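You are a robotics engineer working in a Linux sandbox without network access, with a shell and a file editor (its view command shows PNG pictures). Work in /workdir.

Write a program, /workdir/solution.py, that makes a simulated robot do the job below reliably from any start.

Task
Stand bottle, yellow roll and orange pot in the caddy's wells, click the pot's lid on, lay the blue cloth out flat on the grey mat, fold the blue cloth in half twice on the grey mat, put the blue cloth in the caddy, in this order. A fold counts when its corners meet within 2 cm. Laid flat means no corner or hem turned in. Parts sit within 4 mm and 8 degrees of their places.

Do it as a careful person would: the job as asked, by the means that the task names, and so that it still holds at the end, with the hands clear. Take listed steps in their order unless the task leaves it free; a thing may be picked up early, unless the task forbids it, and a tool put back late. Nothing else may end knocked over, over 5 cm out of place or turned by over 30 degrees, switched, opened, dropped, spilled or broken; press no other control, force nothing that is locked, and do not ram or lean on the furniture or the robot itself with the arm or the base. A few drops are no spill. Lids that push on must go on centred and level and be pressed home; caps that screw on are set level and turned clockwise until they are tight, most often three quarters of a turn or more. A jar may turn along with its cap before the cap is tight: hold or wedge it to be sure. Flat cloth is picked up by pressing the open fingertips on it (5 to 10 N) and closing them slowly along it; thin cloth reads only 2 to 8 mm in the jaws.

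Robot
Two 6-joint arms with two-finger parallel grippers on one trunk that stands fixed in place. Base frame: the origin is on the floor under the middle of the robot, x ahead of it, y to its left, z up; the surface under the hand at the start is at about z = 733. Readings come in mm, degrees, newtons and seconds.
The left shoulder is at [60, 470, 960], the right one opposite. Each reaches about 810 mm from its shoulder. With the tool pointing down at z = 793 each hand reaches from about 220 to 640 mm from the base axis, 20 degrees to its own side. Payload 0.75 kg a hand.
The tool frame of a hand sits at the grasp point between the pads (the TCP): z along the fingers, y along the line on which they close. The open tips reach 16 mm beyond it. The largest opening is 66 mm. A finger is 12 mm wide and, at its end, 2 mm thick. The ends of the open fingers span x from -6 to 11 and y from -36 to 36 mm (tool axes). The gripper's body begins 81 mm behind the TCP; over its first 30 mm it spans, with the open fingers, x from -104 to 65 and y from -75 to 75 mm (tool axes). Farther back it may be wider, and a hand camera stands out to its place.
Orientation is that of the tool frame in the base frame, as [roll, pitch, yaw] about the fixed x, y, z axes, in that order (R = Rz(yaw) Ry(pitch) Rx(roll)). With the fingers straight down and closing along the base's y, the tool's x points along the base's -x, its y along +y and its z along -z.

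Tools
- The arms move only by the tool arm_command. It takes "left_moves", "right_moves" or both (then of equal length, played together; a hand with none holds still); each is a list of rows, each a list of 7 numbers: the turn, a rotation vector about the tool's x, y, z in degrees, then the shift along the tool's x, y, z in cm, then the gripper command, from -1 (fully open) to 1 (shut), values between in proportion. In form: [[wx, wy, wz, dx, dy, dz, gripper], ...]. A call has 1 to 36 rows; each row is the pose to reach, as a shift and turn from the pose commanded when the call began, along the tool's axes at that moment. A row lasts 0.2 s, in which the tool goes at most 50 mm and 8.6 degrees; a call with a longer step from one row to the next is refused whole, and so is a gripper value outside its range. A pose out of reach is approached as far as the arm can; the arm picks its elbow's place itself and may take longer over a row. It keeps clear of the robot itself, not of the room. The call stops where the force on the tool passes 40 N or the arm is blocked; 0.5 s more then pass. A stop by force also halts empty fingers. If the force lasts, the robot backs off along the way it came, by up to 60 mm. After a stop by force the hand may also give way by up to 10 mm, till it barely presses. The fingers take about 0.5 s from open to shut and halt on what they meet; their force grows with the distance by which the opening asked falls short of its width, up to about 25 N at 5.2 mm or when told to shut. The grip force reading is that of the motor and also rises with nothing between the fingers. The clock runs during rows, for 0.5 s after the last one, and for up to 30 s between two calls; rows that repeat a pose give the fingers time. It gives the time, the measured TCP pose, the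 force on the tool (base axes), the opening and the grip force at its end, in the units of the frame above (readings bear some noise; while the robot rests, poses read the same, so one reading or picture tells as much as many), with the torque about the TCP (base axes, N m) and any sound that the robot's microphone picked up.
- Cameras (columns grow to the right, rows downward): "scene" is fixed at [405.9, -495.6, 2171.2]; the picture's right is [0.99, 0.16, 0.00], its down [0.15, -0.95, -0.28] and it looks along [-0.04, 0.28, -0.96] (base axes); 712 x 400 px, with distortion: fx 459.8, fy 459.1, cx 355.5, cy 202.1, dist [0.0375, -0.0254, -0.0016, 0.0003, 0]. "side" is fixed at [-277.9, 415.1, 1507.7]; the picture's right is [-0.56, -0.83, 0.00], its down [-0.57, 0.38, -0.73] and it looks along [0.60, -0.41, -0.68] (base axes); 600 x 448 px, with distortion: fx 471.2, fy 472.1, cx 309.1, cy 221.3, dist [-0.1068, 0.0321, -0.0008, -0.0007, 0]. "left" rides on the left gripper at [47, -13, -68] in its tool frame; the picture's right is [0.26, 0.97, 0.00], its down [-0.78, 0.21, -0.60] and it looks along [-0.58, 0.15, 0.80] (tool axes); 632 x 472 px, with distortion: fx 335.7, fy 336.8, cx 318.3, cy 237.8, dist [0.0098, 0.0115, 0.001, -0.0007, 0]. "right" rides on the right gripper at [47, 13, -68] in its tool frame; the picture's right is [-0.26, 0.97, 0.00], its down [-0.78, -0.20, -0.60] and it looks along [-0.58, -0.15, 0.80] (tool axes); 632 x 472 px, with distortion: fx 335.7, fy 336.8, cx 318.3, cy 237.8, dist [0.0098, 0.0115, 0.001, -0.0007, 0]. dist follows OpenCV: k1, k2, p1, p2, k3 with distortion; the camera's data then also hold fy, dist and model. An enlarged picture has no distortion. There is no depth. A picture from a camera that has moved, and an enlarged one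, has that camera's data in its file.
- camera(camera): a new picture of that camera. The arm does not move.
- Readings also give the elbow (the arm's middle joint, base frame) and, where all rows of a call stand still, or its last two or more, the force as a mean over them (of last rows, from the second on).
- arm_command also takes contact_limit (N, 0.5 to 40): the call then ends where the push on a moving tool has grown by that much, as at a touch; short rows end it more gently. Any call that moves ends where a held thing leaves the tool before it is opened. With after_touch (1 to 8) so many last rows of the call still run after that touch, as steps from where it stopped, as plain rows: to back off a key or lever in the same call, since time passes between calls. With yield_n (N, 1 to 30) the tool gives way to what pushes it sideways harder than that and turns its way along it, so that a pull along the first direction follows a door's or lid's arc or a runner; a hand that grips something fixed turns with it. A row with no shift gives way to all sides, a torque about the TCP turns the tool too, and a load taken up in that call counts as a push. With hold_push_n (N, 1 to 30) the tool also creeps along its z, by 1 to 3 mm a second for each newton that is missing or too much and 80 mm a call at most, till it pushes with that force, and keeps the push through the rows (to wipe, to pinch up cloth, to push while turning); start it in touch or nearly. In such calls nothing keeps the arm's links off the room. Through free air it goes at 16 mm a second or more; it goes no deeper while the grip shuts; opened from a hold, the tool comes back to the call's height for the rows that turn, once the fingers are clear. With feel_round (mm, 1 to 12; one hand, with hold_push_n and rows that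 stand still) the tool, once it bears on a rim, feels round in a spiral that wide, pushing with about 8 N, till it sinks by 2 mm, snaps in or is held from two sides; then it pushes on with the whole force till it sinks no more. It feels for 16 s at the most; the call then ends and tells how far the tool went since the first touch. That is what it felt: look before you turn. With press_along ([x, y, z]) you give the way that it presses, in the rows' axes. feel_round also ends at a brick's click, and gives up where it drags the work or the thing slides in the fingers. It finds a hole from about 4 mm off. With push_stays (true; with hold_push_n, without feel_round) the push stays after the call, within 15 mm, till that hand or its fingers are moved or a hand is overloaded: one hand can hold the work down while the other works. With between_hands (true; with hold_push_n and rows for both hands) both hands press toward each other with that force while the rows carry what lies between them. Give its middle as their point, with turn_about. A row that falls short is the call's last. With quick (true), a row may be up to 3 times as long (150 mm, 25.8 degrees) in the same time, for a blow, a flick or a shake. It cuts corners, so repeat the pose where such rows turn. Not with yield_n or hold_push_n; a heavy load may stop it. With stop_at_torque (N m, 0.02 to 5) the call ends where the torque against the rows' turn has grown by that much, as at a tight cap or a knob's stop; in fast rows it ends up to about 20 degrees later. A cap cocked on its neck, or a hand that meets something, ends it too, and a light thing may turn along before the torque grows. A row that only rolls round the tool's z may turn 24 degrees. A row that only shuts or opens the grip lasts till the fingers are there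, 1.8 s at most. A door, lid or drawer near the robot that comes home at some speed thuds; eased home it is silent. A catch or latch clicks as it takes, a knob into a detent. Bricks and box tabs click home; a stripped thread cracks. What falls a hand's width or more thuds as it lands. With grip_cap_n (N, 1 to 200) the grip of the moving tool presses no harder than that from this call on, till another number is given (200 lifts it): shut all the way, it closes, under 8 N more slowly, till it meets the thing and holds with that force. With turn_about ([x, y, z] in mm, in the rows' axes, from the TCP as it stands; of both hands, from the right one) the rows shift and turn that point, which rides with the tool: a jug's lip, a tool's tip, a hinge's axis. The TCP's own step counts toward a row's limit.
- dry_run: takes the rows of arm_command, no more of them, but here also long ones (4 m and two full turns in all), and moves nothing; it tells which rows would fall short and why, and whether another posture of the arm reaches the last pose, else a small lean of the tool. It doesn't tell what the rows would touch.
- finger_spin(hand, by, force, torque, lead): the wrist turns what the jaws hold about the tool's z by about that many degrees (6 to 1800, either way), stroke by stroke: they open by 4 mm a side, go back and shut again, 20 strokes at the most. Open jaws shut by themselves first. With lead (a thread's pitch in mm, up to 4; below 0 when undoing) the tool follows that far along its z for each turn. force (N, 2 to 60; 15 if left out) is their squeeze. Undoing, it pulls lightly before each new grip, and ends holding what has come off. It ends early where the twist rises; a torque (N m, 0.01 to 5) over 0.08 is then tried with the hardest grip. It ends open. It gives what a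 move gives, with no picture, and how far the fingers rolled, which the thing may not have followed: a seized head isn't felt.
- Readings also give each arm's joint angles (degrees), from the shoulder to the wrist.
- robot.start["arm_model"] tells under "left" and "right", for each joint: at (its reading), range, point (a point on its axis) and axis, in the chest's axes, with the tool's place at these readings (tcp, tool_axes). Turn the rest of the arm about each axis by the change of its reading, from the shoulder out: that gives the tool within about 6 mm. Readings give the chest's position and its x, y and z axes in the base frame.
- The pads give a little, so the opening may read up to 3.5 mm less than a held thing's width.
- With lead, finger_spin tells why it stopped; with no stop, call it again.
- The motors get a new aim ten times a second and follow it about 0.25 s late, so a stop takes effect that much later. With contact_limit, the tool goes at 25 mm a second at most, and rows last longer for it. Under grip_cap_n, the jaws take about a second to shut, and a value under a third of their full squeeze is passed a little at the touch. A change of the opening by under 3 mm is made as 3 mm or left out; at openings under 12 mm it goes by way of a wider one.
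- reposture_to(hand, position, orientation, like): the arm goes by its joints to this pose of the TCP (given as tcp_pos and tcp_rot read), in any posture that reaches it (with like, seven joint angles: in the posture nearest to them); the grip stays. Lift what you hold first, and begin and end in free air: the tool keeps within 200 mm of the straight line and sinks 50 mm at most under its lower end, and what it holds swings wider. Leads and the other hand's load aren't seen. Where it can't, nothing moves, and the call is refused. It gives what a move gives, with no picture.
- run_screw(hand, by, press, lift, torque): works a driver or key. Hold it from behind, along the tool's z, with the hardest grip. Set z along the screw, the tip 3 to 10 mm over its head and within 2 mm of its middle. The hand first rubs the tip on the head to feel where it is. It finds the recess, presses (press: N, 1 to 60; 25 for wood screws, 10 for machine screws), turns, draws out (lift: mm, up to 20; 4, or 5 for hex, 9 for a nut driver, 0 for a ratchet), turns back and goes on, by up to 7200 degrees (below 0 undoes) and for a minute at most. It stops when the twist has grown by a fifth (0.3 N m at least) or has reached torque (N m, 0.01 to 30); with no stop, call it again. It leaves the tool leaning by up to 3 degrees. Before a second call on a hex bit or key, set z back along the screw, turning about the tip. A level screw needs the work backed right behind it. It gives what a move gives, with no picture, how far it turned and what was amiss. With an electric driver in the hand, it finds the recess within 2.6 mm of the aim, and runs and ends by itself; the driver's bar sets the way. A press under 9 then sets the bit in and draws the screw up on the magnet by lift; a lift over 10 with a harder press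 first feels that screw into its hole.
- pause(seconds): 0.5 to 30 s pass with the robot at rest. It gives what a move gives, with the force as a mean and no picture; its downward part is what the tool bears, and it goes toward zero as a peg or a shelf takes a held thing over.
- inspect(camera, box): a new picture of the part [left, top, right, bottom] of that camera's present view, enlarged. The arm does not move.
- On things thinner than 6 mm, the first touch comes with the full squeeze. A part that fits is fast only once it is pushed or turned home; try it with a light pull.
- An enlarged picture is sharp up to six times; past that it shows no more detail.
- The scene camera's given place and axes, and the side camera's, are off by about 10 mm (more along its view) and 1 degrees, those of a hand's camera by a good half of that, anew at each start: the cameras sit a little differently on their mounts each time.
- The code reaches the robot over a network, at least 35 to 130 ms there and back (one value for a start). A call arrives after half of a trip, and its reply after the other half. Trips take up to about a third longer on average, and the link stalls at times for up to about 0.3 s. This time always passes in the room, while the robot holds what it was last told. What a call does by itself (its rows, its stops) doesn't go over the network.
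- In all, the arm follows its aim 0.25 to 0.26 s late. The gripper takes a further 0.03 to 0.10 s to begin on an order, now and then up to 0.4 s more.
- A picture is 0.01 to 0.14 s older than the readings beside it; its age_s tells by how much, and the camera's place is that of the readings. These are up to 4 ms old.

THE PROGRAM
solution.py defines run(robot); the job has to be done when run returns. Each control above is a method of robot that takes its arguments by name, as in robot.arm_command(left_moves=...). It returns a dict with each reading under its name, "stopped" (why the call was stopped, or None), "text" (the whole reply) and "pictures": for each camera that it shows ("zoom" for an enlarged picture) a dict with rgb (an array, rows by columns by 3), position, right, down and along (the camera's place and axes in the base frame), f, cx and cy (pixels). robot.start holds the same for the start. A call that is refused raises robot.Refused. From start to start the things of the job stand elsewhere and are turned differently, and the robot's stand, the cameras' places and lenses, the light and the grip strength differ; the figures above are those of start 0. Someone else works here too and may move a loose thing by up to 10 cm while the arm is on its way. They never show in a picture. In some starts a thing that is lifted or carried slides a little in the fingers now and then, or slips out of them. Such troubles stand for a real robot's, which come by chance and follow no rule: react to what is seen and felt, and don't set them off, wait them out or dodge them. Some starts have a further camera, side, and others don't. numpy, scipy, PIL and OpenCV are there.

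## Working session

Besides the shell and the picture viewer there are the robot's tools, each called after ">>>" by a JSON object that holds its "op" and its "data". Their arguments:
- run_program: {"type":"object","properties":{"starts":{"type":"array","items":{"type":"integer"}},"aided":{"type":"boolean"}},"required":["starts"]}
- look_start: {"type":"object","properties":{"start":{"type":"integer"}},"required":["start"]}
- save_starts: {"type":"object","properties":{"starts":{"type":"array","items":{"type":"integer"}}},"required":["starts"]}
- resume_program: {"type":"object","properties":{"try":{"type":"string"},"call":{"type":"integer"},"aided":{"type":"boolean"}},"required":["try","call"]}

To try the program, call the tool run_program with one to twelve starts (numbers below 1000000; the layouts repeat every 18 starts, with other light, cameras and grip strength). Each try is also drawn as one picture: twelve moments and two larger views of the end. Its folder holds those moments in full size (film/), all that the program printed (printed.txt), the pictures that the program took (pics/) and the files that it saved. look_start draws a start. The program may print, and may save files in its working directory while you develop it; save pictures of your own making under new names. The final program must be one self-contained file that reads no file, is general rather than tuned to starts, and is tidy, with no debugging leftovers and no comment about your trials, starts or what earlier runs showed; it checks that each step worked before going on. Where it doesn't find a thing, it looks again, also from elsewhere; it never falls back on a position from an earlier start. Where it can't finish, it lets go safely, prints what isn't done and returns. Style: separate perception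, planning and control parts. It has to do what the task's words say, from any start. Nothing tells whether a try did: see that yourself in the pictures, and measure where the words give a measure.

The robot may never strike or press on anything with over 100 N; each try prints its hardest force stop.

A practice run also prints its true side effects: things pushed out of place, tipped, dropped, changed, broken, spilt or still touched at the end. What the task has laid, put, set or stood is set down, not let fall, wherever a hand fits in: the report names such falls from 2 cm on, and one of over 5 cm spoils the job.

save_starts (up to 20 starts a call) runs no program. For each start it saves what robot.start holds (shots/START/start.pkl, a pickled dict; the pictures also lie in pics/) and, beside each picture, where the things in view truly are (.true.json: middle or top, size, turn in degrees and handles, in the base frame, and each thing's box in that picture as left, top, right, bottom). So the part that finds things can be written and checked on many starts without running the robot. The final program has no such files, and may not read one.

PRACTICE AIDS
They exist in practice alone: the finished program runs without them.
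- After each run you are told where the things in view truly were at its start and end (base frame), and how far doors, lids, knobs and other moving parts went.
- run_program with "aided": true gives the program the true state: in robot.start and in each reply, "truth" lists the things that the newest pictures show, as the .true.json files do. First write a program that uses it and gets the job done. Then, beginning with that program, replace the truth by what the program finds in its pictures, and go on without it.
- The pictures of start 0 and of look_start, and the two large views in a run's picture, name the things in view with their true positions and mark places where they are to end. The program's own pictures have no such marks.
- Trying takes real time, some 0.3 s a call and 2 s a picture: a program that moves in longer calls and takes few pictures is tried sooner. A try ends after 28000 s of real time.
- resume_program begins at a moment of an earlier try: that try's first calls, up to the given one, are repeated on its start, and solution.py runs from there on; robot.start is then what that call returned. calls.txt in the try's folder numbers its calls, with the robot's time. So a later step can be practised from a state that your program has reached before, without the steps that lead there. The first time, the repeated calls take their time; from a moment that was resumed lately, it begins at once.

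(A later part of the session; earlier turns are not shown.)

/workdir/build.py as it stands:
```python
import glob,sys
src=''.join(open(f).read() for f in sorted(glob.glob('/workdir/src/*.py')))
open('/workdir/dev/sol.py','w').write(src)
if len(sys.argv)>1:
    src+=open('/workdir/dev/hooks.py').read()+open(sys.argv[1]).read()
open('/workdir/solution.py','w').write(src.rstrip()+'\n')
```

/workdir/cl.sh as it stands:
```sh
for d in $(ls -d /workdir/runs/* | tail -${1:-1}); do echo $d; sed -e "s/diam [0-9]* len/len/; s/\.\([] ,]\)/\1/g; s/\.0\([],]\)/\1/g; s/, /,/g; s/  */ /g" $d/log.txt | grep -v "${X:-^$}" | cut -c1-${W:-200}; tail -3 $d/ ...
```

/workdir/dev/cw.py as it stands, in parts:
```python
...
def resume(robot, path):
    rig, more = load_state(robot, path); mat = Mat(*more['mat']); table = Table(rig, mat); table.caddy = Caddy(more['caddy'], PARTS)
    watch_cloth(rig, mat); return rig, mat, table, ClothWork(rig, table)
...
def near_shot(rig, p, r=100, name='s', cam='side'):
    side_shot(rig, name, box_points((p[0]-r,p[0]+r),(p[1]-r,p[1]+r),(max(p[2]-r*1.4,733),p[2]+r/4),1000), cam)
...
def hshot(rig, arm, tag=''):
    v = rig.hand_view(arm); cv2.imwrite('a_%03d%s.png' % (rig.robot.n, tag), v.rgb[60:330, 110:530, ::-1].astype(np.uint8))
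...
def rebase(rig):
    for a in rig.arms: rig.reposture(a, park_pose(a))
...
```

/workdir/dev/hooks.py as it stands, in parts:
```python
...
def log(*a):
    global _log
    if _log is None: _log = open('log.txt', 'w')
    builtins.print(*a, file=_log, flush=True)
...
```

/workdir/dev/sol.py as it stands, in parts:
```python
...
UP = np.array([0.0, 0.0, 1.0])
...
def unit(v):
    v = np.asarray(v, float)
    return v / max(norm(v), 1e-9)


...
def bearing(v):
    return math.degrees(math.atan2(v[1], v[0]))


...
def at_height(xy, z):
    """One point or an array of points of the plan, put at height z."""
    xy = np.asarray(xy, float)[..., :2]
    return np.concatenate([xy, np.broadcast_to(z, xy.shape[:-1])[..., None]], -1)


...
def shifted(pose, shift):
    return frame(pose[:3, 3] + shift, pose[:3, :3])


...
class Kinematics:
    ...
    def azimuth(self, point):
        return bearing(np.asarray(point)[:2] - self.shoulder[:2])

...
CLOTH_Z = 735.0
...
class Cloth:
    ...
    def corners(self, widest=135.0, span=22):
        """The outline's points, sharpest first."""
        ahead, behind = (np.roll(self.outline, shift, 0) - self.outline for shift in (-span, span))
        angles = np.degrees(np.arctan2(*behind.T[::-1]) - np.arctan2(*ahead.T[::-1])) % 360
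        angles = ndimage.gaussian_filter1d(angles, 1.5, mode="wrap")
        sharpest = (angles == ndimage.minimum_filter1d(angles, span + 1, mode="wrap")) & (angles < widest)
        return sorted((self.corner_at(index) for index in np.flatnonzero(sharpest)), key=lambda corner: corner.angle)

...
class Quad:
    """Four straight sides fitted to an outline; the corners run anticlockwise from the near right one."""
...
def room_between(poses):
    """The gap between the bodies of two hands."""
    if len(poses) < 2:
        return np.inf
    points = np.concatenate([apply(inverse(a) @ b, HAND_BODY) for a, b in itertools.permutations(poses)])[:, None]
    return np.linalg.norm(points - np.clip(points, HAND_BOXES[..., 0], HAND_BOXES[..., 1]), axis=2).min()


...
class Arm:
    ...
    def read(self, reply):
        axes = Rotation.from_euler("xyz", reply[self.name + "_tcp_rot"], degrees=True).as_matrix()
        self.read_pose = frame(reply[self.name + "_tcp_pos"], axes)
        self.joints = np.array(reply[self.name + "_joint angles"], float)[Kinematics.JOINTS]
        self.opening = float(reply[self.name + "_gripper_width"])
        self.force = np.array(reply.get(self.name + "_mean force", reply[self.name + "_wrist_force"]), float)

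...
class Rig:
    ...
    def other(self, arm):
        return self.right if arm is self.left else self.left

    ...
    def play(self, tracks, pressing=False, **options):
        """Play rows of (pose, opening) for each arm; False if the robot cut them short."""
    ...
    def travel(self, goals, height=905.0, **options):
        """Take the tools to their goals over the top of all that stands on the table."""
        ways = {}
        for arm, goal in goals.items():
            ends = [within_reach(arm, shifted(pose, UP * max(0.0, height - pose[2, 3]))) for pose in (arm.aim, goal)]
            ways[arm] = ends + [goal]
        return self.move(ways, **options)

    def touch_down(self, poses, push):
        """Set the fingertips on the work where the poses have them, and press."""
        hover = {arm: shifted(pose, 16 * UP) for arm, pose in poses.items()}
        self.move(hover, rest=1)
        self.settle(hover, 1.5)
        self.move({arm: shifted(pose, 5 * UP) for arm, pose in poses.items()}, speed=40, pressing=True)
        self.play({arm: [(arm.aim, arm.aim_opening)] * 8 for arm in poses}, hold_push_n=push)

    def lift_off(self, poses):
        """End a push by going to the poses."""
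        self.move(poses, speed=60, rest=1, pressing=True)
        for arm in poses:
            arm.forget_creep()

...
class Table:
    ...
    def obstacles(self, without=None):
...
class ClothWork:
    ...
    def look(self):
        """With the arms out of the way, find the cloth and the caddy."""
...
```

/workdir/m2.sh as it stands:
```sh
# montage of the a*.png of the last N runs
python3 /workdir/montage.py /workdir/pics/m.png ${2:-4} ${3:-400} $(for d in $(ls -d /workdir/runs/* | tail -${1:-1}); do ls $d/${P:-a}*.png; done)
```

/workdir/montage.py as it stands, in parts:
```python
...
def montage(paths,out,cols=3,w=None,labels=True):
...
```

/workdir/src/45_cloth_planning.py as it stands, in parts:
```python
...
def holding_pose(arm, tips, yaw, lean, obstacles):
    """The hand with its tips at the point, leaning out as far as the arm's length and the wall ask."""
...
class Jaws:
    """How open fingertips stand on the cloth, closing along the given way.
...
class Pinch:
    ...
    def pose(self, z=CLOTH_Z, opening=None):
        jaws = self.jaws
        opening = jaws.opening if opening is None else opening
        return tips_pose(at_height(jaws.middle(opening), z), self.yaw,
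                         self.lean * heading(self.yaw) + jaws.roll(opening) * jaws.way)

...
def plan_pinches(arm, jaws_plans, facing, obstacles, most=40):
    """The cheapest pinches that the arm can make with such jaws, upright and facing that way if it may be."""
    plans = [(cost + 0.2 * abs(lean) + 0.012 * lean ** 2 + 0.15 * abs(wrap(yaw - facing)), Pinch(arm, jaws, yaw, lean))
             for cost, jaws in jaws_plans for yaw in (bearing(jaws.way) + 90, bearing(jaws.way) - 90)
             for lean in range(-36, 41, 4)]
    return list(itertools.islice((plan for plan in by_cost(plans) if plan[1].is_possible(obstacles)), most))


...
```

```bash
cd /workdir && for s in 18 31 27; do echo == $s; bash sp.sh runs/071_start$s | cut -c1-150; done
```

```text
== 18
571 0.25/0.23 d257 >tip (l0.0)
584 0.25/0.24 d286 >tip (l2.2)
599 0.46/0.45 d330 >tip (l1.5)
617 0.38/0.37 d298 >tip T (l0.0)
629 0.38/0.36 d293 >tip T (l0.0)
640 0.37/0.36 d295 >tip (l0.0)
654 0.37/0.36 d297 >tip T (l0.0)
669 0.38/0.36 d299 >tip (l0.0)
683 0.37/0.36 d296 >tip (l0.0)
698 0.37/0.36 d293 >tip (l2.2)
716 0.27/0.26 d276 >tip T (l0.0)
728 0.28/0.26 d278 >tip (l2.2)
745 0.35/0.34 d374 >diag (l2.2,r2.2) s381
770 0.55/0.54 d409 >side+ (l1.9,r1.5) s242
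789 0.89/0.90 [284 285 271 291] sk5 b[5 7 47 2] w39 c [41 42] >side- (l1.9,r1.5) LOST LOST
806 0.96/0.97 [287 282 290 290] sk3 b[5 4 -0 2 ] w5 c [17 20] >side- T (l0.0,r1.9) (l1.5)
831 0.98/0.99 [288 283 287 293] sk2 b[2 2 -0 2] w5 c [17 19] >side+ (l1.9,r1.9)
846 0.97/0.98 [283 288 293 294] sk4 b[2 4 3 0] w6 c [18 11] (l1.9,r1.9)
856 0.7/0.37 [121 289 100 294] sk6 b[0 2 3 1] w3 c [-39 12] gaps [286 386 246 248 370 286]
867 0.51/0.50 [142 298 146 297] sk2 b[0 10 1 0] w6 c [-53 11] gaps [287 297 8 19 280 290]
881 0.51/0.50 [296 141 301 146] sk2 b[0 0 11 2] w6 c [19 -34] gaps [290 300 9 20 282 292] (l3.0,r2.6)
895 0.34/0.17 [110 141 93 150] sk13 b[0 1 11 1] w4 c [-44 -39] gaps [226 231 2 19 226 232]
920 0.27/0.26 [146 149 155 147] sk4 b[0 6 11 3] w4 c [-55 -46] gaps [26 26 17 20 33 22] (r3.3)
935 0.29/0.28 [164 145 136 175] sk16 b[26 2 4 -1] w16 c [6 -418] gaps [41 20 21 26 61 38]
938 0.29/0.28 [163 145 138 175] sk15 b[26 2 6 -1] w16 c [6 -418] gaps [41 20 21 26 61 38]
941 0.29/0.28 d205 >tip (r1.9)
957 0.33/0.31 d319 >tip (l3.3)
972 0.23/0.21 d209 >tip (l1.9)
989 0.48/0.47 d359 >diag (l2.6,r0.0) (r2.6) s378
1025 0.48/0.47 d383 >side+ T (l0.0,r2.6) (l3.3) s250
1055 0.46/0.44 d357 >diag T (l1.5,r8.9) s376
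1083 0.32/0.30 d365 >side+ (l0.0,r1.9) (l3.3) s254
1122 0.61/0.61 d331 >tip (l2.2)
1136 0.32/0.30 d325 >tip (l2.6)
1150 0.4/0.38 d348 >tip (l2.2)
1166 0.38/0.36 d372 >diag (l1.9,r2.2) s378
1190 0.46/0.45 d393 >side+ (l0.0,r3.0) (l3.7) s220
1220 0.34/0.32 d351 >diag T (l2.6,r3.0) s382
1247 0.2/0.16 d400 >side+ (l4.1,r4.4) s213
1270 0.26/0.22 d347 >tip (l0.0)
1281 0.27/0.23 d351 >diag T (l4.1,r3.3) s380
1310 0.35/0.33 d397 >side+ (l2.2,r3.0) s233
1336 0.58/0.57 d346 >tip (l0.0)
1350 0.58/0.57 d347 >tip (l2.2)
1366 0.37/0.36 d296 >tip (l1.9)
1382 0.53/0.51 d355 >diag (l1.5,r0.0) (r2.6) s381
1415 0.58/0.57 d391 >side+ (l1.5,r2.2) s232
1432 0.79/0.79 [243 295 223 281] sk6 b[5 2 2 0 ] w4 c [34 25] >side- (l1.9,r1.9) s248
1452 0.97/0.98 [290 286 289 291] sk1 b[2 4 -1 2] w5 c [20 13] (l1.9,r1.9)
1463 0.67/0.36 [102 286 102 293] sk3 b[2 5 -1 1] w6 c [-44 19] gaps [242 376 284 293 373 236]
1474 0.5/0.50 [144 299 143 300] sk1 b[1 14 4 2] w7 c [-51 26] gaps [14 273 286 285 298 21]
1477 0.5/0.50 d326 >tip (l2.2)
1491 0.37/0.37 d298 >tip (l1.5)
1509 0.43/0.41 d346 >tip (l2.2)
1524 0.43/0.42 d339 >tip (l2.2)
1538 0.32/0.31 d306 >tip (l3.0)
1553 0.28/0.27 d321 >tip (l2.2)
1569 0.45/0.43 d370 >diag (l2.6,r10.4) s375
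1593 0.49/0.48 d397 >side+ T (l2.6,r1.1) LOST s210 LOST
1612 0.48/0.47 d380 >diag T (l2.2,r2.2) s378
1635 0.45/0.43 d386 >side+ T (l2.2,r1.9) s247
1659 0.67/0.67 d389 >side- (l2.6,r2.2)
1676 0.79/0.79 [257 281 219 284] sk11 b[-2 5 0 6] w5 c [-13 48] >side- (l2.2,r2.2) s257
1698 0.8/0.80 [254 287 223 279] sk11 b[-3 5 -1 -0] w4 c [-5 46] >side+ (l2.2,r2.6)
1713 0.72/0.72 d398 >tip (l4.1)
1727 0.39/0.38 d301 >tip (l0.0)
1741 0.4/0.38 d304 >tip (l3.0)
1755 0.43/0.41 d316 >tip (l2.6)
1769 0.4/0.39 d292 >tip (l3.0)
1783 0.41/0.39 d340 >tip (l2.6)
1797 0.37/0.34 d373 >diag (l1.9,r2.2) s379
1822 0.49/0.46 d413 >side+ (l4.4,r2.6) s231
1841 0.36/0.33 d369 >diag (l3.0,r3.0) s376
1865 0.24/0.20 d405 >side+ T (l3.0,r2.2) s242
1893 0.36/0.33 d354 >diag T (l2.2,r3.0) s380
1921 0.48/0.45 d396 >side+ T (l1.9,r3.0) s208
1941 0.63/0.62 d347 >side- (l1.9,r1.9) s244
1959 0.95/0.95 [292 286 288 286] sk4 b[2 7 16 1] w4 c [22 15] >side- (l1.9,r1.9)
1977 0.95/0.96 [287 289 291 289] sk4 b[8 7 17 0] w2 c [14 13] >side+ (l1.9,r2.2)
1994 0.96/0.96 [289 282 283 289] sk4 b[2 11 1 16] w5 c [9 4] >side- (l1.9,r1.9)
2010 0.97/0.98 [292 292 291 288] sk3 b[2 11 1 2] w4 c [14 31] >side+ (l1.5,r1.5)
== 31
393 0.19/0.20 d242 >tip (l2.0)
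411 0.48/0.47 d383 >diag (l2.4,r2.0) s382
435 0.49/0.47 d414 >side+ (l0.0,r2.0) (l1.6) s267
467 0.84/0.85 [294 307 211 291] sk17 b[35 8 0 -1 ] w17 c [8 35] >side- (l2.0,r1.6) s206
483 0.95/0.95 [294 292 291 281] sk4 b[40 6 2 0] w24 c [-12 -35] >diag (l2.0,r0.0) (r2.4) s377
507 0.49/0.47 d415 >side+ T T (l2.0,r2.4) s243
528 0.85/0.86 [267 295 236 291] sk8 b[2 18 3 0] w8 c [-7 18] >side- (l1.6,r1.2) LOST LOST
542 0.97/0.98 [290 283 285 280] sk3 b[1 -2 5 2] w8 c [-10 -2] >side- (l2.4,r1.6) s248
559 0.98/0.98 [294 284 282 286] sk3 b[2 -1 4 0] w5 c [-16 -13] >side+ (l2.0,r0.4) (r1.6)
582 0.96/0.97 [283 280 284 288] sk3 b[-1 0 5 1] w6 c [-15 -9] >side- (l2.0,r2.0)
597 0.97/0.98 [286 281 284 283] sk1 b[0 -0 -2 5] w6 c [-18 9] (l2.0,r2.0)
609 0.66/0.33 [98 278 96 298] sk6 b[1 -0 -2 3] w3 c [-71 0] gaps [248 382 281 282 359 235]
620 0.5/0.50 [142 295 139 293] sk1 b[-0 9 11 -2] w9 c [-88 -3] gaps [21 302 271 288 256 34]
634 0.51/0.50 [301 151 298 137] sk5 b[-0 9 8 9] w6 c [-9 22] gaps [20 306 273 291 258 36]
637 0.51/0.50 d331 >tip (l2.0)
652 0.42/0.40 d299 >tip (l2.4)
667 0.47/0.45 d347 >tip (l0.0)
682 0.47/0.46 d349 >tip (l0.0)
697 0.47/0.46 d355 >diag (l1.6,r2.0) s377
726 0.48/0.46 d387 >side+ T (l0.0,r2.4) (l2.4) s230
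752 0.8/0.81 [245 283 239 288] sk4 b[2 17 -3 3] w7 c [-2 -15] >side- (l2.0,r1.6)
766 0.96/0.97 [294 296 274 291] sk4 b[2 15 1 8] w4 c [-18 1] >side- (l2.0,r2.0)
781 0.95/0.97 [293 297 277 292] sk4 b[4 14 1 10] w5 c [-20 5] >side+ (l2.0,r1.6)
798 0.97/0.98 [297 280 278 295] sk4 b[12 2 8 3] w4 c [-14 -3] >side- (l2.0,r1.6)
816 1.0/1.00 [298 290 287 294] sk2 b[9 2 9 4 ] w2 c [-19 -5] >side+ (l1.6,r2.0)
832 0.98/0.99 [291 289 291 293] sk1 b[2 2 4 6] w2 c [-18 -15] (l1.6,r1.6)
844 0.69/0.36 [113 290 99 296] sk5 b[1 2 2 1] w1 c [-68 -19] gaps [245 380 285 295 381 248]
855 0.51/0.50 [145 295 144 296] sk1 b[1 7 3 0] w2 c [-85 -22] gaps [13 295 284 285 275 22]
868 0.51/0.51 [298 145 302 145] sk2 b[1 0 10 4 ] w1 c [-3 20] gaps [13 298 287 289 279 22] (l2.0,r2.0)
879 0.36/0.19 [120 145 103 145] sk8 b[5 1 10 0] w5 c [-63 26] gaps [10 242 238 245 241 21]
890 0.27/0.26 [145 150 154 156] sk3 b[8 1 12 4] w6 c [-84 28] gaps [10 27 13 19 5 22] (r3.6)
905 0.26/0.26 [141 156 150 144] sk5 b[4 2 11 0] w3 c [-120 -300] gaps [10 15 17 7 21 28]
908 0.26/0.26 [141 156 151 144] sk5 b[4 2 11 0] w4 c [-119 -300] gaps [10 15 17 7 21 28]
== 27
349 0.29/0.27 d274 >tip (l2.4)
367 0.41/0.39 d401 >diag (l2.2,r2.2) s380
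387 0.5/0.49 d416 >side+ T (l2.6,r2.0) s254
409 0.83/0.84 [271 295 235 295] sk8 b[29 10 4 2] w10 c [-2 48] >side- (l1.8,r2.0)
423 0.97/0.99 [293 291 291 295] sk2 b[29 1 2 4] w11 c [-24 9] >side- (l1.5,r1.8) s216
441 0.98/1.00 [294 290 294 298] sk2 b[31 2 2 4] w13 c [-22 1] >side+ (l1.5,r1.8) s221
457 0.98/0.99 [294 291 295 291] sk1 b[0 32 2 -0] w13 c [-23 -2] >side- (l1.5,r1.8)
475 0.97/0.99 [296 299 297 287] sk2 b[3 33 3 -0] w13 c [-9 31] >side+ (l1.5,r2.0)
489 0.97/1.00 [294 288 299 298] sk2 b[30 2 2 1] w11 c [-20 23] >side- (l1.8,r2.0) s219
508 0.97/0.99 [292 296 297 291] sk1 b[28 2 2 1] w9 c [-13 -1] >side+ (l1.8,r1.8) s219
524 0.98/0.99 [291 289 297 295] sk2 b[-1 31 2 2] w12 c [-21 -0] >tip (l2.0)
542 0.41/0.39 d388 >diag T (l2.2,r2.4) s382
563 0.49/0.48 d413 >side+ T (l1.1,r2.4) s249
586 0.88/0.89 [261 289 265 294] sk3 b[1 3 2 0] w4 c [-0 16] >side- (l1.5,r1.8)
604 0.98/1.00 [294 296 293 291] sk3 b[0 2 12 2] w3 c [-13 23] >side- (l1.8,r1.8)
619 0.98/1.00 [297 297 293 289] sk3 b[0 3 12 2] w3 c [-17 18] >side+ (l1.5,r1.5)
637 0.99/1.00 [296 289 293 299] sk3 b[1 2 2 13] w2 c [-23 17] >side- (l2.2,r1.8)
653 0.99/1.00 [295 297 292 287] sk3 b[-0 4 1 10 ] w3 c [-20 38] >side+ (l1.8,r1.8)
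668 0.98/0.99 [297 282 288 296] sk4 b[3 3 4 2 ] w4 c [-19 32] >side- (l1.8,r1.5)
683 0.97/1.00 [296 292 294 290] sk2 b[2 2 3 1] w3 c [-15 13] (l1.8,r1.8)
695 0.7/0.36 [110 286 106 298] sk5 b[0 1 2 1] w2 c [-67 22] gaps [241 380 286 284 374 253]
706 0.52/0.50 [145 295 144 299] sk2 b[0 -0 8 1] w2 c [-85 26] gaps [17 297 286 287 276 14]
720 0.51/0.51 [298 146 300 147] sk1 b[0 7 2 1] w2 c [-6 -16] gaps [16 298 287 290 280 14] (l6.6,r2.4)
734 0.33/0.16 [91 146 97 148] sk3 b[1 6 1 0] w2 c [-75 -2] gaps [15 236 237 235 237 6]
745 0.26/0.26 [151 146 145 150] sk2 b[0 3 1 2] w3 c [-99 5] gaps [14 11 3 13 12 9] (r5.7)
760 0.26/0.26 [152 154 139 146] sk9 b[11 3 6 4] w8 c [-111 -358] gaps [15 12 4 11 15 10]
772 0.26/0.26 [155 153 141 141] sk9 b[3 3 6 6] w7 c [-102 -357] gaps [15 10 4 13 15 8] T
786 0.26/0.26 [154 155 146 140] sk7 b[-0 1 9 6] w6 c [-96 -358] gaps [14 10 7 19 18 6]
799 0.26/0.26 [154 155 147 141] sk7 b[-0 0 9 5] w6 c [-95 -358] gaps [14 10 7 19 18 6]
809 0.26/0.26 [154 155 147 141] sk7 b[-1 1 9 6] w5 c [-95 -358] gaps [14 10 7 19 18 6]
812 0.26/0.26 [154 154 147 141] sk7 b[-1 1 9 6 ] w5 c [-95 -358] gaps [14 10 7 19 18 6]
815 0.26/0.26 d209 >tip (r2.2)
831 0.39/0.38 d375 >tip (l2.2)
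845 0.42/0.40 d372 >diag T (l2.4,r2.2) s377
871 0.47/0.46 d404 >side+ (l2.0,r2.9) s254
894 0.84/0.84 [254 287 231 290] sk7 b[1 -0 1 1] w7 c [8 47] >side- (l1.8,r2.0)
912 0.97/0.99 [287 289 299 293] sk3 b[2 -1 4 5] w3 c [-14 19] (l1.8,r1.8)
925 0.65/0.35 [99 285 109 292] sk4 b[0 -0 4 0] w3 c [-69 25] gaps [286 383 241 242 371 294]
936 0.5/0.50 [144 282 146 300] sk5 b[1 -0 2 2] w8 c [-86 25] gaps [282 299 14 25 271 288]
939 0.5/0.50 d329 >tip (l0.0)
952 0.5/0.50 d331 >tip (l2.0)
970 0.46/0.45 d337 >tip (l0.0)
984 0.48/0.46 d348 >tip (l0.0)
995 0.48/0.47 d352 >diag (l2.6,r2.2) s381
1026 0.44/0.43 d368 >side+ (l0.0,r2.4) (l2.4) s253
1059 0.91/0.93 [271 290 288 284] sk3 b[1 15 8 11] w7 c [4 27] >side- T (l0.0,r2.0) (l2.2)
1080 0.95/0.97 [291 296 292 290] sk1 b[1 19 4 14] w4 c [-25 26] >side- (l1.8,r1.8)
1098 0.97/0.98 [290 296 293 291] sk1 b[4 17 4 7] w4 c [-23 34] >side+ (l1.8,r1.8)
1112 0.98/1.00 [296 292 291 295] sk1 b[13 3 3 3] w2 c [-24 20] >side- (l1.8,r2.4)
1129 0.97/0.99 [278 296 296 298] sk3 b[8 2 3 5 ] w3 c [-22 14] >side+ (l1.8,r1.8)
1145 0.97/0.99 [288 281 288 297] sk3 b[2 10 2 2] w6 c [-15 8] >side- (l1.8,r1.8)
1161 0.97/1.00 [293 290 292 296] sk1 b[4 11 2 1] w4 c [-15 24] >side+ (l1.8,r2.0)
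1179 0.98/0.99 [294 288 288 297] sk3 b[8 5 2 4 ] w2 c [-22 17] >tip (l0.0)
1190 0.98/1.00 [288 293 293 296] sk1 b[5 5 2 3 ] w2 c [-22 11] (l1.8,r1.8)
1200 0.7/0.37 [116 290 99 296] sk4 b[0 4 1 0] w2 c [-72 14] gaps [246 377 286 284 368 234]
1211 0.51/0.51 [147 302 144 298] sk2 b[1 6 8 1] w4 c [-86 18] gaps [14 296 287 288 279 13]
1223 0.5/0.51 [301 146 299 145] sk1 b[7 7 2 0] w5 c [-9 -15] gaps [12 295 289 288 282 11] (l2.9,r2.6)
1236 0.36/0.18 [106 146 110 148] sk5 b[0 7 0 0] w3 c [-68 -21] gaps [9 247 246 246 244 11]
1247 0.27/0.27 [153 158 149 151] sk5 b[1 13 1 2] w3 c [-89 -24] gaps [9 19 13 20 10 11]
1250 0.27/0.27 d207 >tip (l3.7)
1268 0.29/0.28 d212 >tip (l1.8)
1282 0.43/0.42 d306 >tip (l0.0)
1293 0.43/0.42 d312 >tip (l2.6)
1307 0.33/0.30 d333 >tip (l2.0)
1323 0.45/0.42 d389 >diag (l2.9,r2.2) s381
1343 0.56/0.55 d408 >side+ T (l2.6,r2.6) s228
1365 0.4/0.39 d379 >diag T (l2.4,r2.4) s381
1388 0.27/0.25 d387 >side+ T (l2.0,r2.2) s224
1415 0.57/0.57 d389 >diag (l2.2,r2.6) s380
1438 0.33/0.31 d397 >side+ (l1.8,r2.4) s230
1464 0.41/0.39 d326 >tip (l0.0)
1479 0.39/0.38 d317 >tip T (l0.0)
1491 0.38/0.37 d310 >tip (l1.8)
1505 0.35/0.33 d337 >tip (l2.2)
1520 0.34/0.32 d397 >diag T (l1.8,r2.9) s382
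1539 0.46/0.44 d405 >side+ (l2.2,r2.4) s244
1558 0.4/0.37 d366 >diag (l2.0,r2.9) s378
1584 0.32/0.29 d409 >side+ (l4.6,r2.4) s275
1609 0.28/0.25 d378 >diag (l2.4,r2.9) s379
1633 0.26/0.24 d414 >side+ T (l4.2,r2.2) s266
1659 0.26/0.23 d338 >tip T (l1.8)
1674 0.35/0.33 d366 >diag T T (l3.1,r2.4) s379
1698 0.41/0.39 d363 >side+ (l1.8,r2.6) s224
1717 0.75/0.75 d380 >side- (l1.8,r2.0) s247
1739 0.93/0.94 [277 279 288 292] sk7 b[10 -1 14 1] w4 c [-23 -2] >side- (l2.0,r2.2)
1753 0.93/0.95 [273 279 289 290] sk7 b[6 -0 14 4] w5 c [-26 8] >side+ (l2.2,r2.2)
1767 0.93/0.95 [283 277 279 284] sk3 b[-3 17 2 12] w5 c [-15 6] >side- (l1.8,r1.8)
1782 0.95/0.97 [287 290 290 288] sk3 b[0 17 1 12] w3 c [-23 31] >side+ (l1.8,r1.5)
1800 0.95/0.97 [286 279 291 295] sk4 b[17 1 10 3] w3 c [-23 21] >side- (l2.2,r2.2)
```

```bash
cd /workdir && cat montage.py; R=runs/071_start27; python3 montage.py pics/m.png 4 480 $R/a_349.png $R/a_367.png $R/a_387.png $R/a_409.png $R/a_524.png $R/a_542.png $R/a_563.png $R/a_586.png $R/a_1282.png $R/a_1307.png $R/a_1323.png $R/a_1343.png $R/a_1365.png $R/a_1388.png $R/a_1415.png $R/a_1438.png
```

```text
import sys,cv2,numpy as np
def montage(paths,out,cols=3,w=None,labels=True):
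    ims=[cv2.imread(p) if isinstance(p,str) else p for p in paths]
    if w: ims=[cv2.resize(im,(w,int(im.shape[0]*w/im.shape[1])),interpolation=cv2.INTER_AREA) for im in ims]
    H=max(i.shape[0] for i in ims);W=max(i.shape[1] for i in ims)
    rows=(len(ims)+cols-1)//cols
    g=np.zeros((rows*H,cols*W,3),np.uint8)
    for k,im in enumerate(ims):
        r,c=divmod(k,cols); im=im.copy()
        if labels and isinstance(paths[k],str): cv2.putText(im,paths[k].split('/')[-1][:-4],(3,14),0,0.5,(0,0,255),1,cv2.LINE_AA)
        g[r*H:r*H+im.shape[0],c*W:c*W+im.shape[1]]=im
    cv2.imwrite(out,g)
if __name__=='__main__':
    montage(sys.argv[4:],sys.argv[1],int(sys.argv[2]),int(sys.argv[3]) or None)
```

View /workdir/pics/m.png

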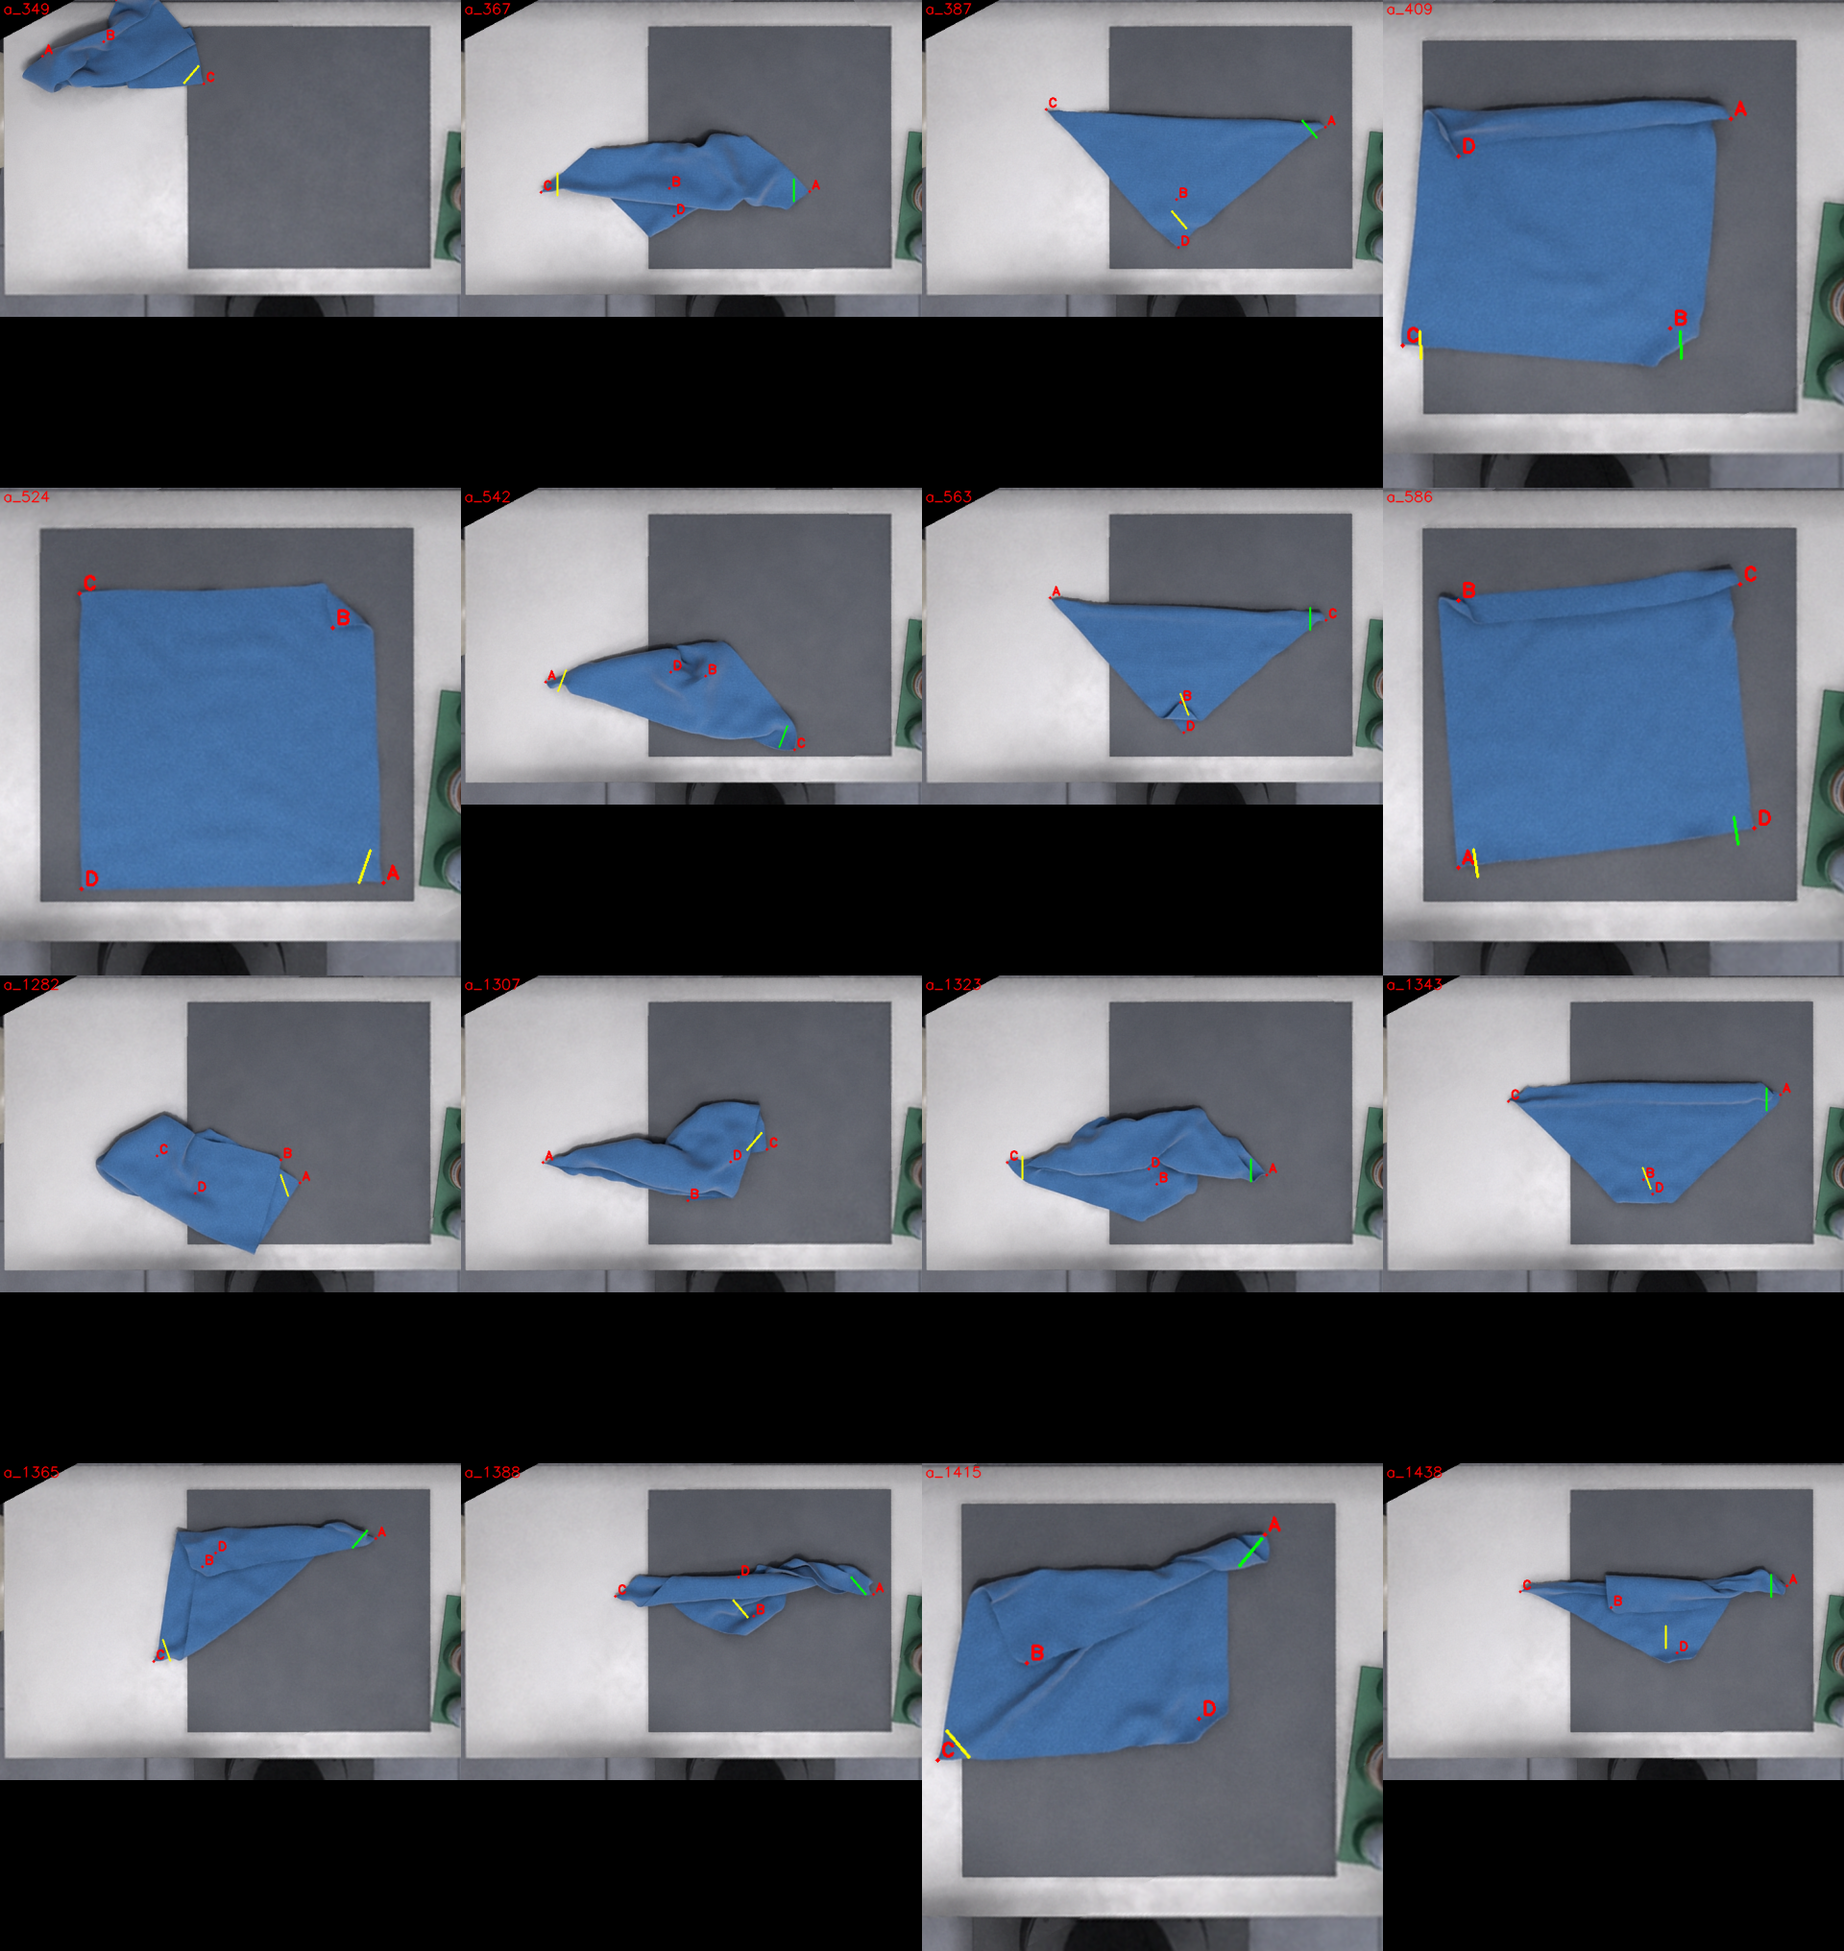

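```bash
cd /workdir && cat > dev/e50.py <<'E'
exec(open('/workdir/dev/cw.py').read())
def run(robot):
    rig,mat,table,work=resume(robot,'/workdir/runs/071_start27/heap0.pkl'); rebase(rig)
    q=Quad(work.look()); k=q.blunt.argmax(); c=q.corners[k]; inward=unit(q.corners.mean(0)-c); b=q.blunt[k]
    arm=rig.right if k<2 else rig.left
    near_shot(rig,at_height(c+30*inward,735),70,'s')
    jaws=Jaws(c+(2*b+10)*inward,inward,66,1,0)
    p=plan_pinches(arm,[(0,jaws)],0,table.obstacles())[0][1]; log('lean',p.lean,p.yaw)
    jaws.layers=0.3
    rig.travel({arm:p.pose(CLOTH_Z+40,0)},height=880,opening=0); hshot(rig,arm)
    rig.touch_down({arm:p.pose(CLOTH_Z,0)},3.0); hshot(rig,arm)
    for w0,w1 in ((0,22),(22,44),(44,66)):
        rig.play({arm:[(p.pose(CLOTH_Z+5,w),w) for w in np.linspace(w0,w1,5)[1:]]},hold_push_n=3.0); hshot(rig,arm); log(arm.opening,arm.tips,arm.force)
    rig.lift_off({arm:p.pose(CLOTH_Z+40,66)}); hshot(rig,arm)
    work.look(); near_shot(rig,at_height(c+30*inward,735),70,'s')
E
python3 build.py dev/e50.py
```

```text
(no output)
```

>>> {"op": "resume_program", "data": {"try": "071_start27", "call": 524, "aided": true}}

```text
start 27: the program ran to its end; ended at 744 s after 30 calls; force stops 0; side effects: none; picture: runs/072_start27/film.png
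truly, at the start (base frame, mm): caddy middle [385.0, -305.0, 745.0], turned -6.0 degrees; small cleaner bottle middle [314.0, 318.0, 782.0], turned -67.0 degrees; bag roll middle [297.0, 413.0, 772.0], turned 147.0 degrees; shard pot middle [380.0, 427.0, 760.0], turned 14.0 degrees; shard pot lid middle [409.0, 301.0, 743.0], turned 12.0 degrees; blue cloth middle [613.0, 333.0, 749.0], its own corners [[615.0, 435.0, 731.0], [637.0, 342.0, 731.0], [573.0, 189.0, 734.0], [699.0, 319.0, 760.0]], 29% lying open; grey mat top [475.0, 29.0, 733.0], turned -90.0 degrees; caddy top [382.0, -340.0, 734.0], turned -6.0 degrees
truly, at the end (base frame, mm): caddy middle [388.0, -304.0, 745.0], turned -6.0 degrees; small cleaner bottle middle [328.0, -198.0, 786.0], turned -111.0 degrees; bag roll middle [475.0, -214.0, 776.0], turned -68.0 degrees; shard pot middle [405.0, -206.0, 764.0], turned 179.0 degrees; shard pot lid middle [405.0, -206.0, 801.0], turned -114.0 degrees; blue cloth middle [491.0, -3.0, 734.0], its own corners [[356.0, -158.0, 740.0], [604.0, -105.0, 735.0], [628.0, 154.0, 739.0], [334.0, 136.0, 734.0]], 99% lying open; grey mat top [475.0, 29.0, 733.0], turned -90.0 degrees; caddy top [384.0, -338.0, 734.0], turned -6.0 degrees; blue tablet carton middle [268.0, -555.0, 738.0], turned 3.0 degrees
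```

```bash
cd /workdir; bash cl.sh 1; bash m2.sh 1 5 380
```

```text
/workdir/runs/072_start27
LOOK 352 0.98 spread 0.99 len [292 286 296 294] skew 2 blunt [-1.1 31 1.5 2 ] wav 12.4 c [-21 -1]
lean 20 46.630848194822676
22.4 [557.4 -64.8 739 ] [-3.4 -2.7 0.5]
44.0 [564.9 -63.3 738.2] [-5.9 -1.6 5.9]
65.8 [572.1 -72.8 738.4] [-4.3 -1.6 5.3]
LOOK 375 0.99 spread 1.00 len [292 297 297 290] skew 2 blunt [-1 32.7 2.1 1.8] wav 13.3 c [ 17 -31]
```

View /workdir/pics/m.png

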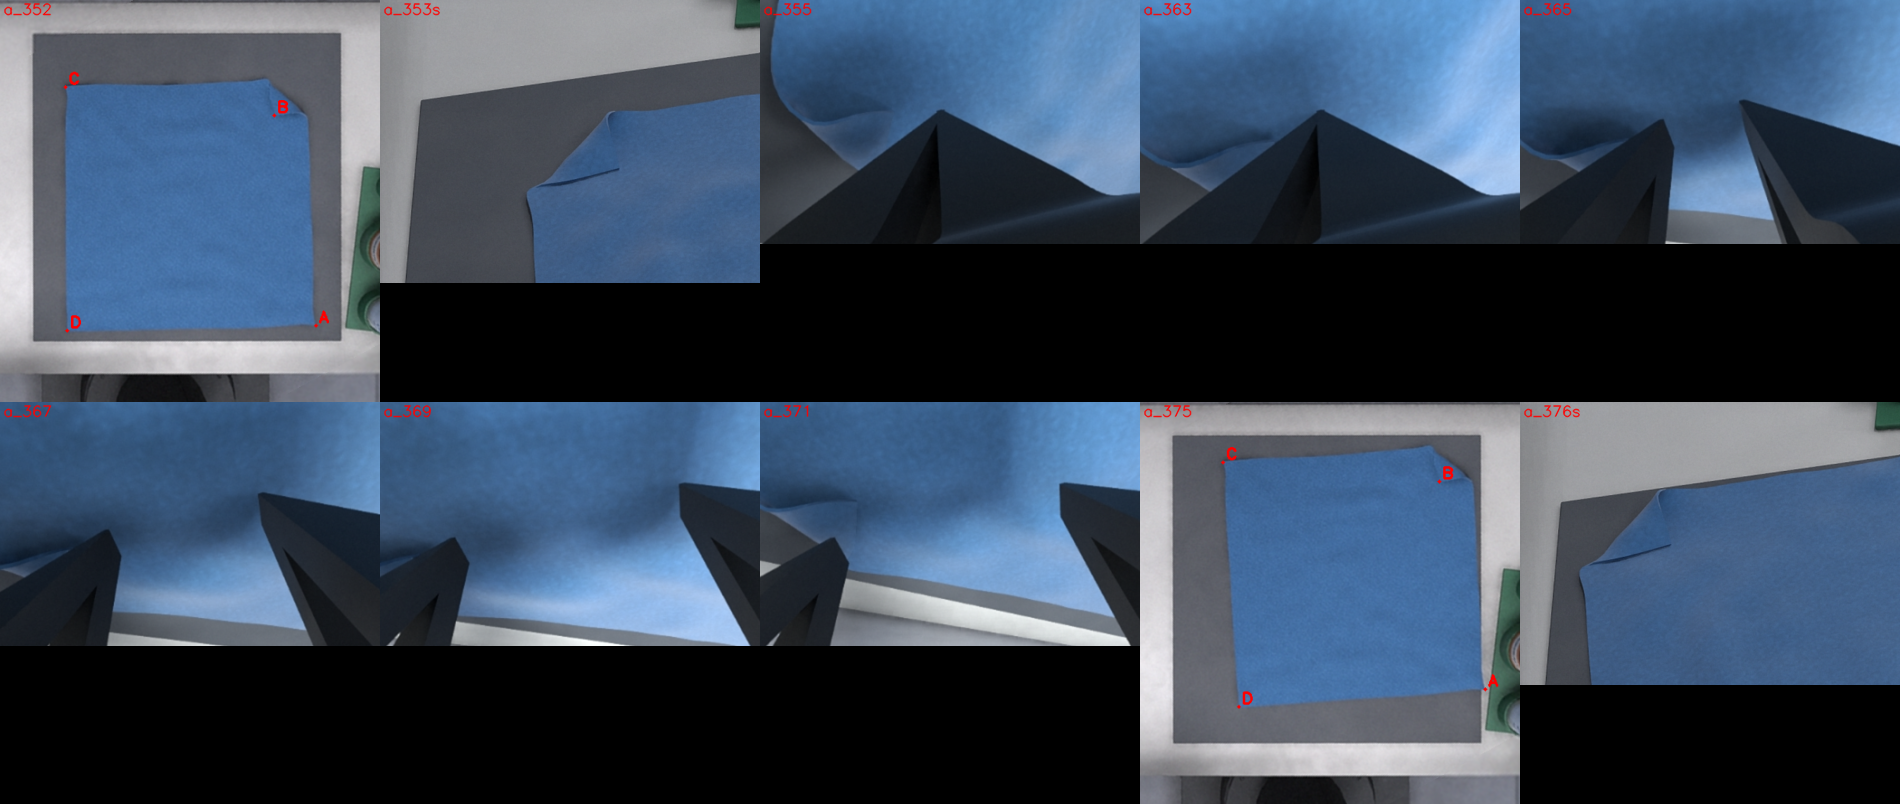

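```bash
cd /workdir && ls runs/071_start27 | grep -v "^[avcp]_" ; ls runs/071_start27/pics | head -5; ls runs/071_start27/pics | wc -l; ls runs/072_start27/pics | head -30 | tr '\n' ' '; python3 - <<'P'
import cv2,numpy as np
from montage import montage
a=cv2.imread('/workdir/runs/072_start27/a_353s.png'); print(a.shape)
import glob
fs=sorted(glob.glob('/workdir/runs/072_start27/pics/*right*.png')); print(fs[:3])
ims=[a]+[cv2.resize(cv2.imread(f)[60:330,60:360],None,fx=2.5,fy=2.5,interpolation=cv2.INTER_CUBIC) for f in (fs[-6],fs[-1])]
montage(ims,'pics/m.png',3,640)
P
```

```text
calls.txt
film
film.png
flat0.pkl
flat1.pkl
flat2.pkl
folded745.pkl
heap0.pkl
heap1.pkl
heap2.pkl
heap3.pkl
log.txt
pics
printed.txt
solution.py
000_left.json
000_left.png
000_right.json
000_right.png
000_scene.json
844
575_zoom.json 575_zoom.png 579_zoom.json 579_zoom.png 580_zoom.json 580_zoom.png 581_zoom.json 581_zoom.png 582_zoom.json 582_zoom.png 584_right.json 584_right.png 592_right.json 592_right.png 594_right.json 594_right.png 596_right.json 596_right.png 598_right.json 598_right.png 600_right.json 600_right.png 603_zoom.json 603_zoom.png 604_zoom.json 604_zoom.png 605_zoom.json 605_zoom.png 606_zoom.json 606_zoom.png (447, 600, 3)
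['/workdir/runs/072_start27/pics/584_right.png', '/workdir/runs/072_start27/pics/592_right.png', '/workdir/runs/072_start27/pics/594_right.png']
```

View /workdir/pics/m.png

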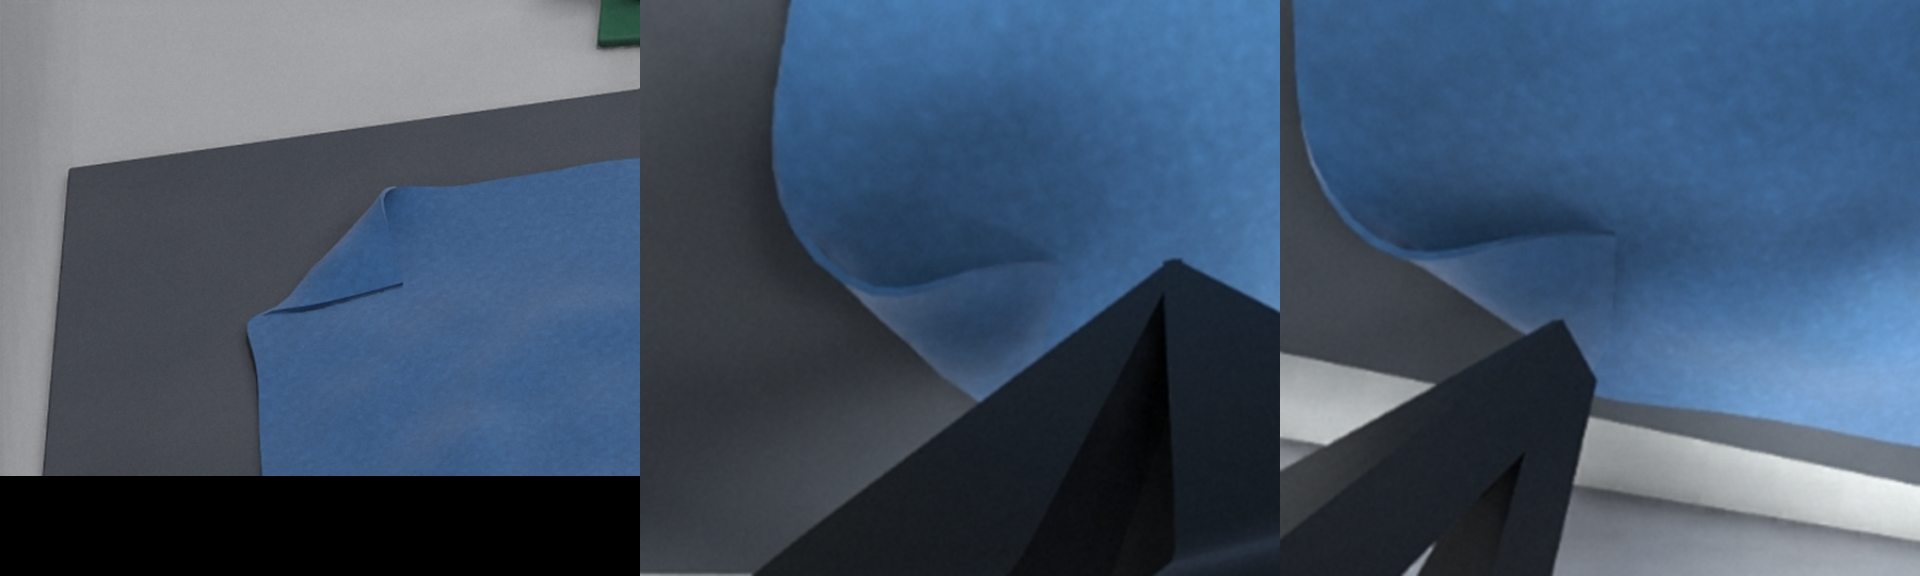

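```bash
cd /workdir && cat > dev/e51.py <<'E'
exec(open('/workdir/dev/cw.py').read())
def run(robot):
    rig,mat,table,work=resume(robot,'/workdir/runs/071_start27/heap0.pkl'); rebase(rig); ob=table.obstacles()
    q=Quad(work.look()); k=q.blunt.argmax(); c=q.corners[k]; inward=unit(q.corners.mean(0)-c); b=q.blunt[k]
    arm=rig.right if k<2 else rig.left; oth=rig.other(arm)
    def P(a,xy,z=CLOTH_Z,yaw=None): 
        t=at_height(xy,z); return holding_pose(a,t,a.kinematics.azimuth(t) if yaw is None else yaw,np.zeros(2),ob)
    hold=P(oth,c+270*inward); 
    way=[P(arm,c+d*inward,yaw=bearing(inward)-90) for d in np.linspace(2*b+15,-15,19)]
    log('room',room_between([hold,way[0]][::oth.side]))
    rig.travel({arm:shifted(way[0],40*UP),oth:shifted(hold,40*UP)},height=880,opening=0)
    rig.touch_down({oth:hold},10.0); rig.play({oth:[(oth.aim,0)]*3},hold_push_n=10.0,push_stays=True)
    rig.touch_down({arm:way[0]},2.0); hshot(rig,arm)
    for i in range(3):
        rig.play({arm:[(shifted(p,5*UP),0) for p in way[1+6*i:7+6*i]]},hold_push_n=2.0); hshot(rig,arm); log(arm.tips,arm.force,oth.tips,oth.force)
    rig.lift_off({a:shifted(a.aim,40*UP) for a in rig.arms}); hshot(rig,arm)
    work.look(); near_shot(rig,at_height(c+30*inward,735),70,'s')
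E
python3 build.py dev/e51.py
```

```text
(no output)
```

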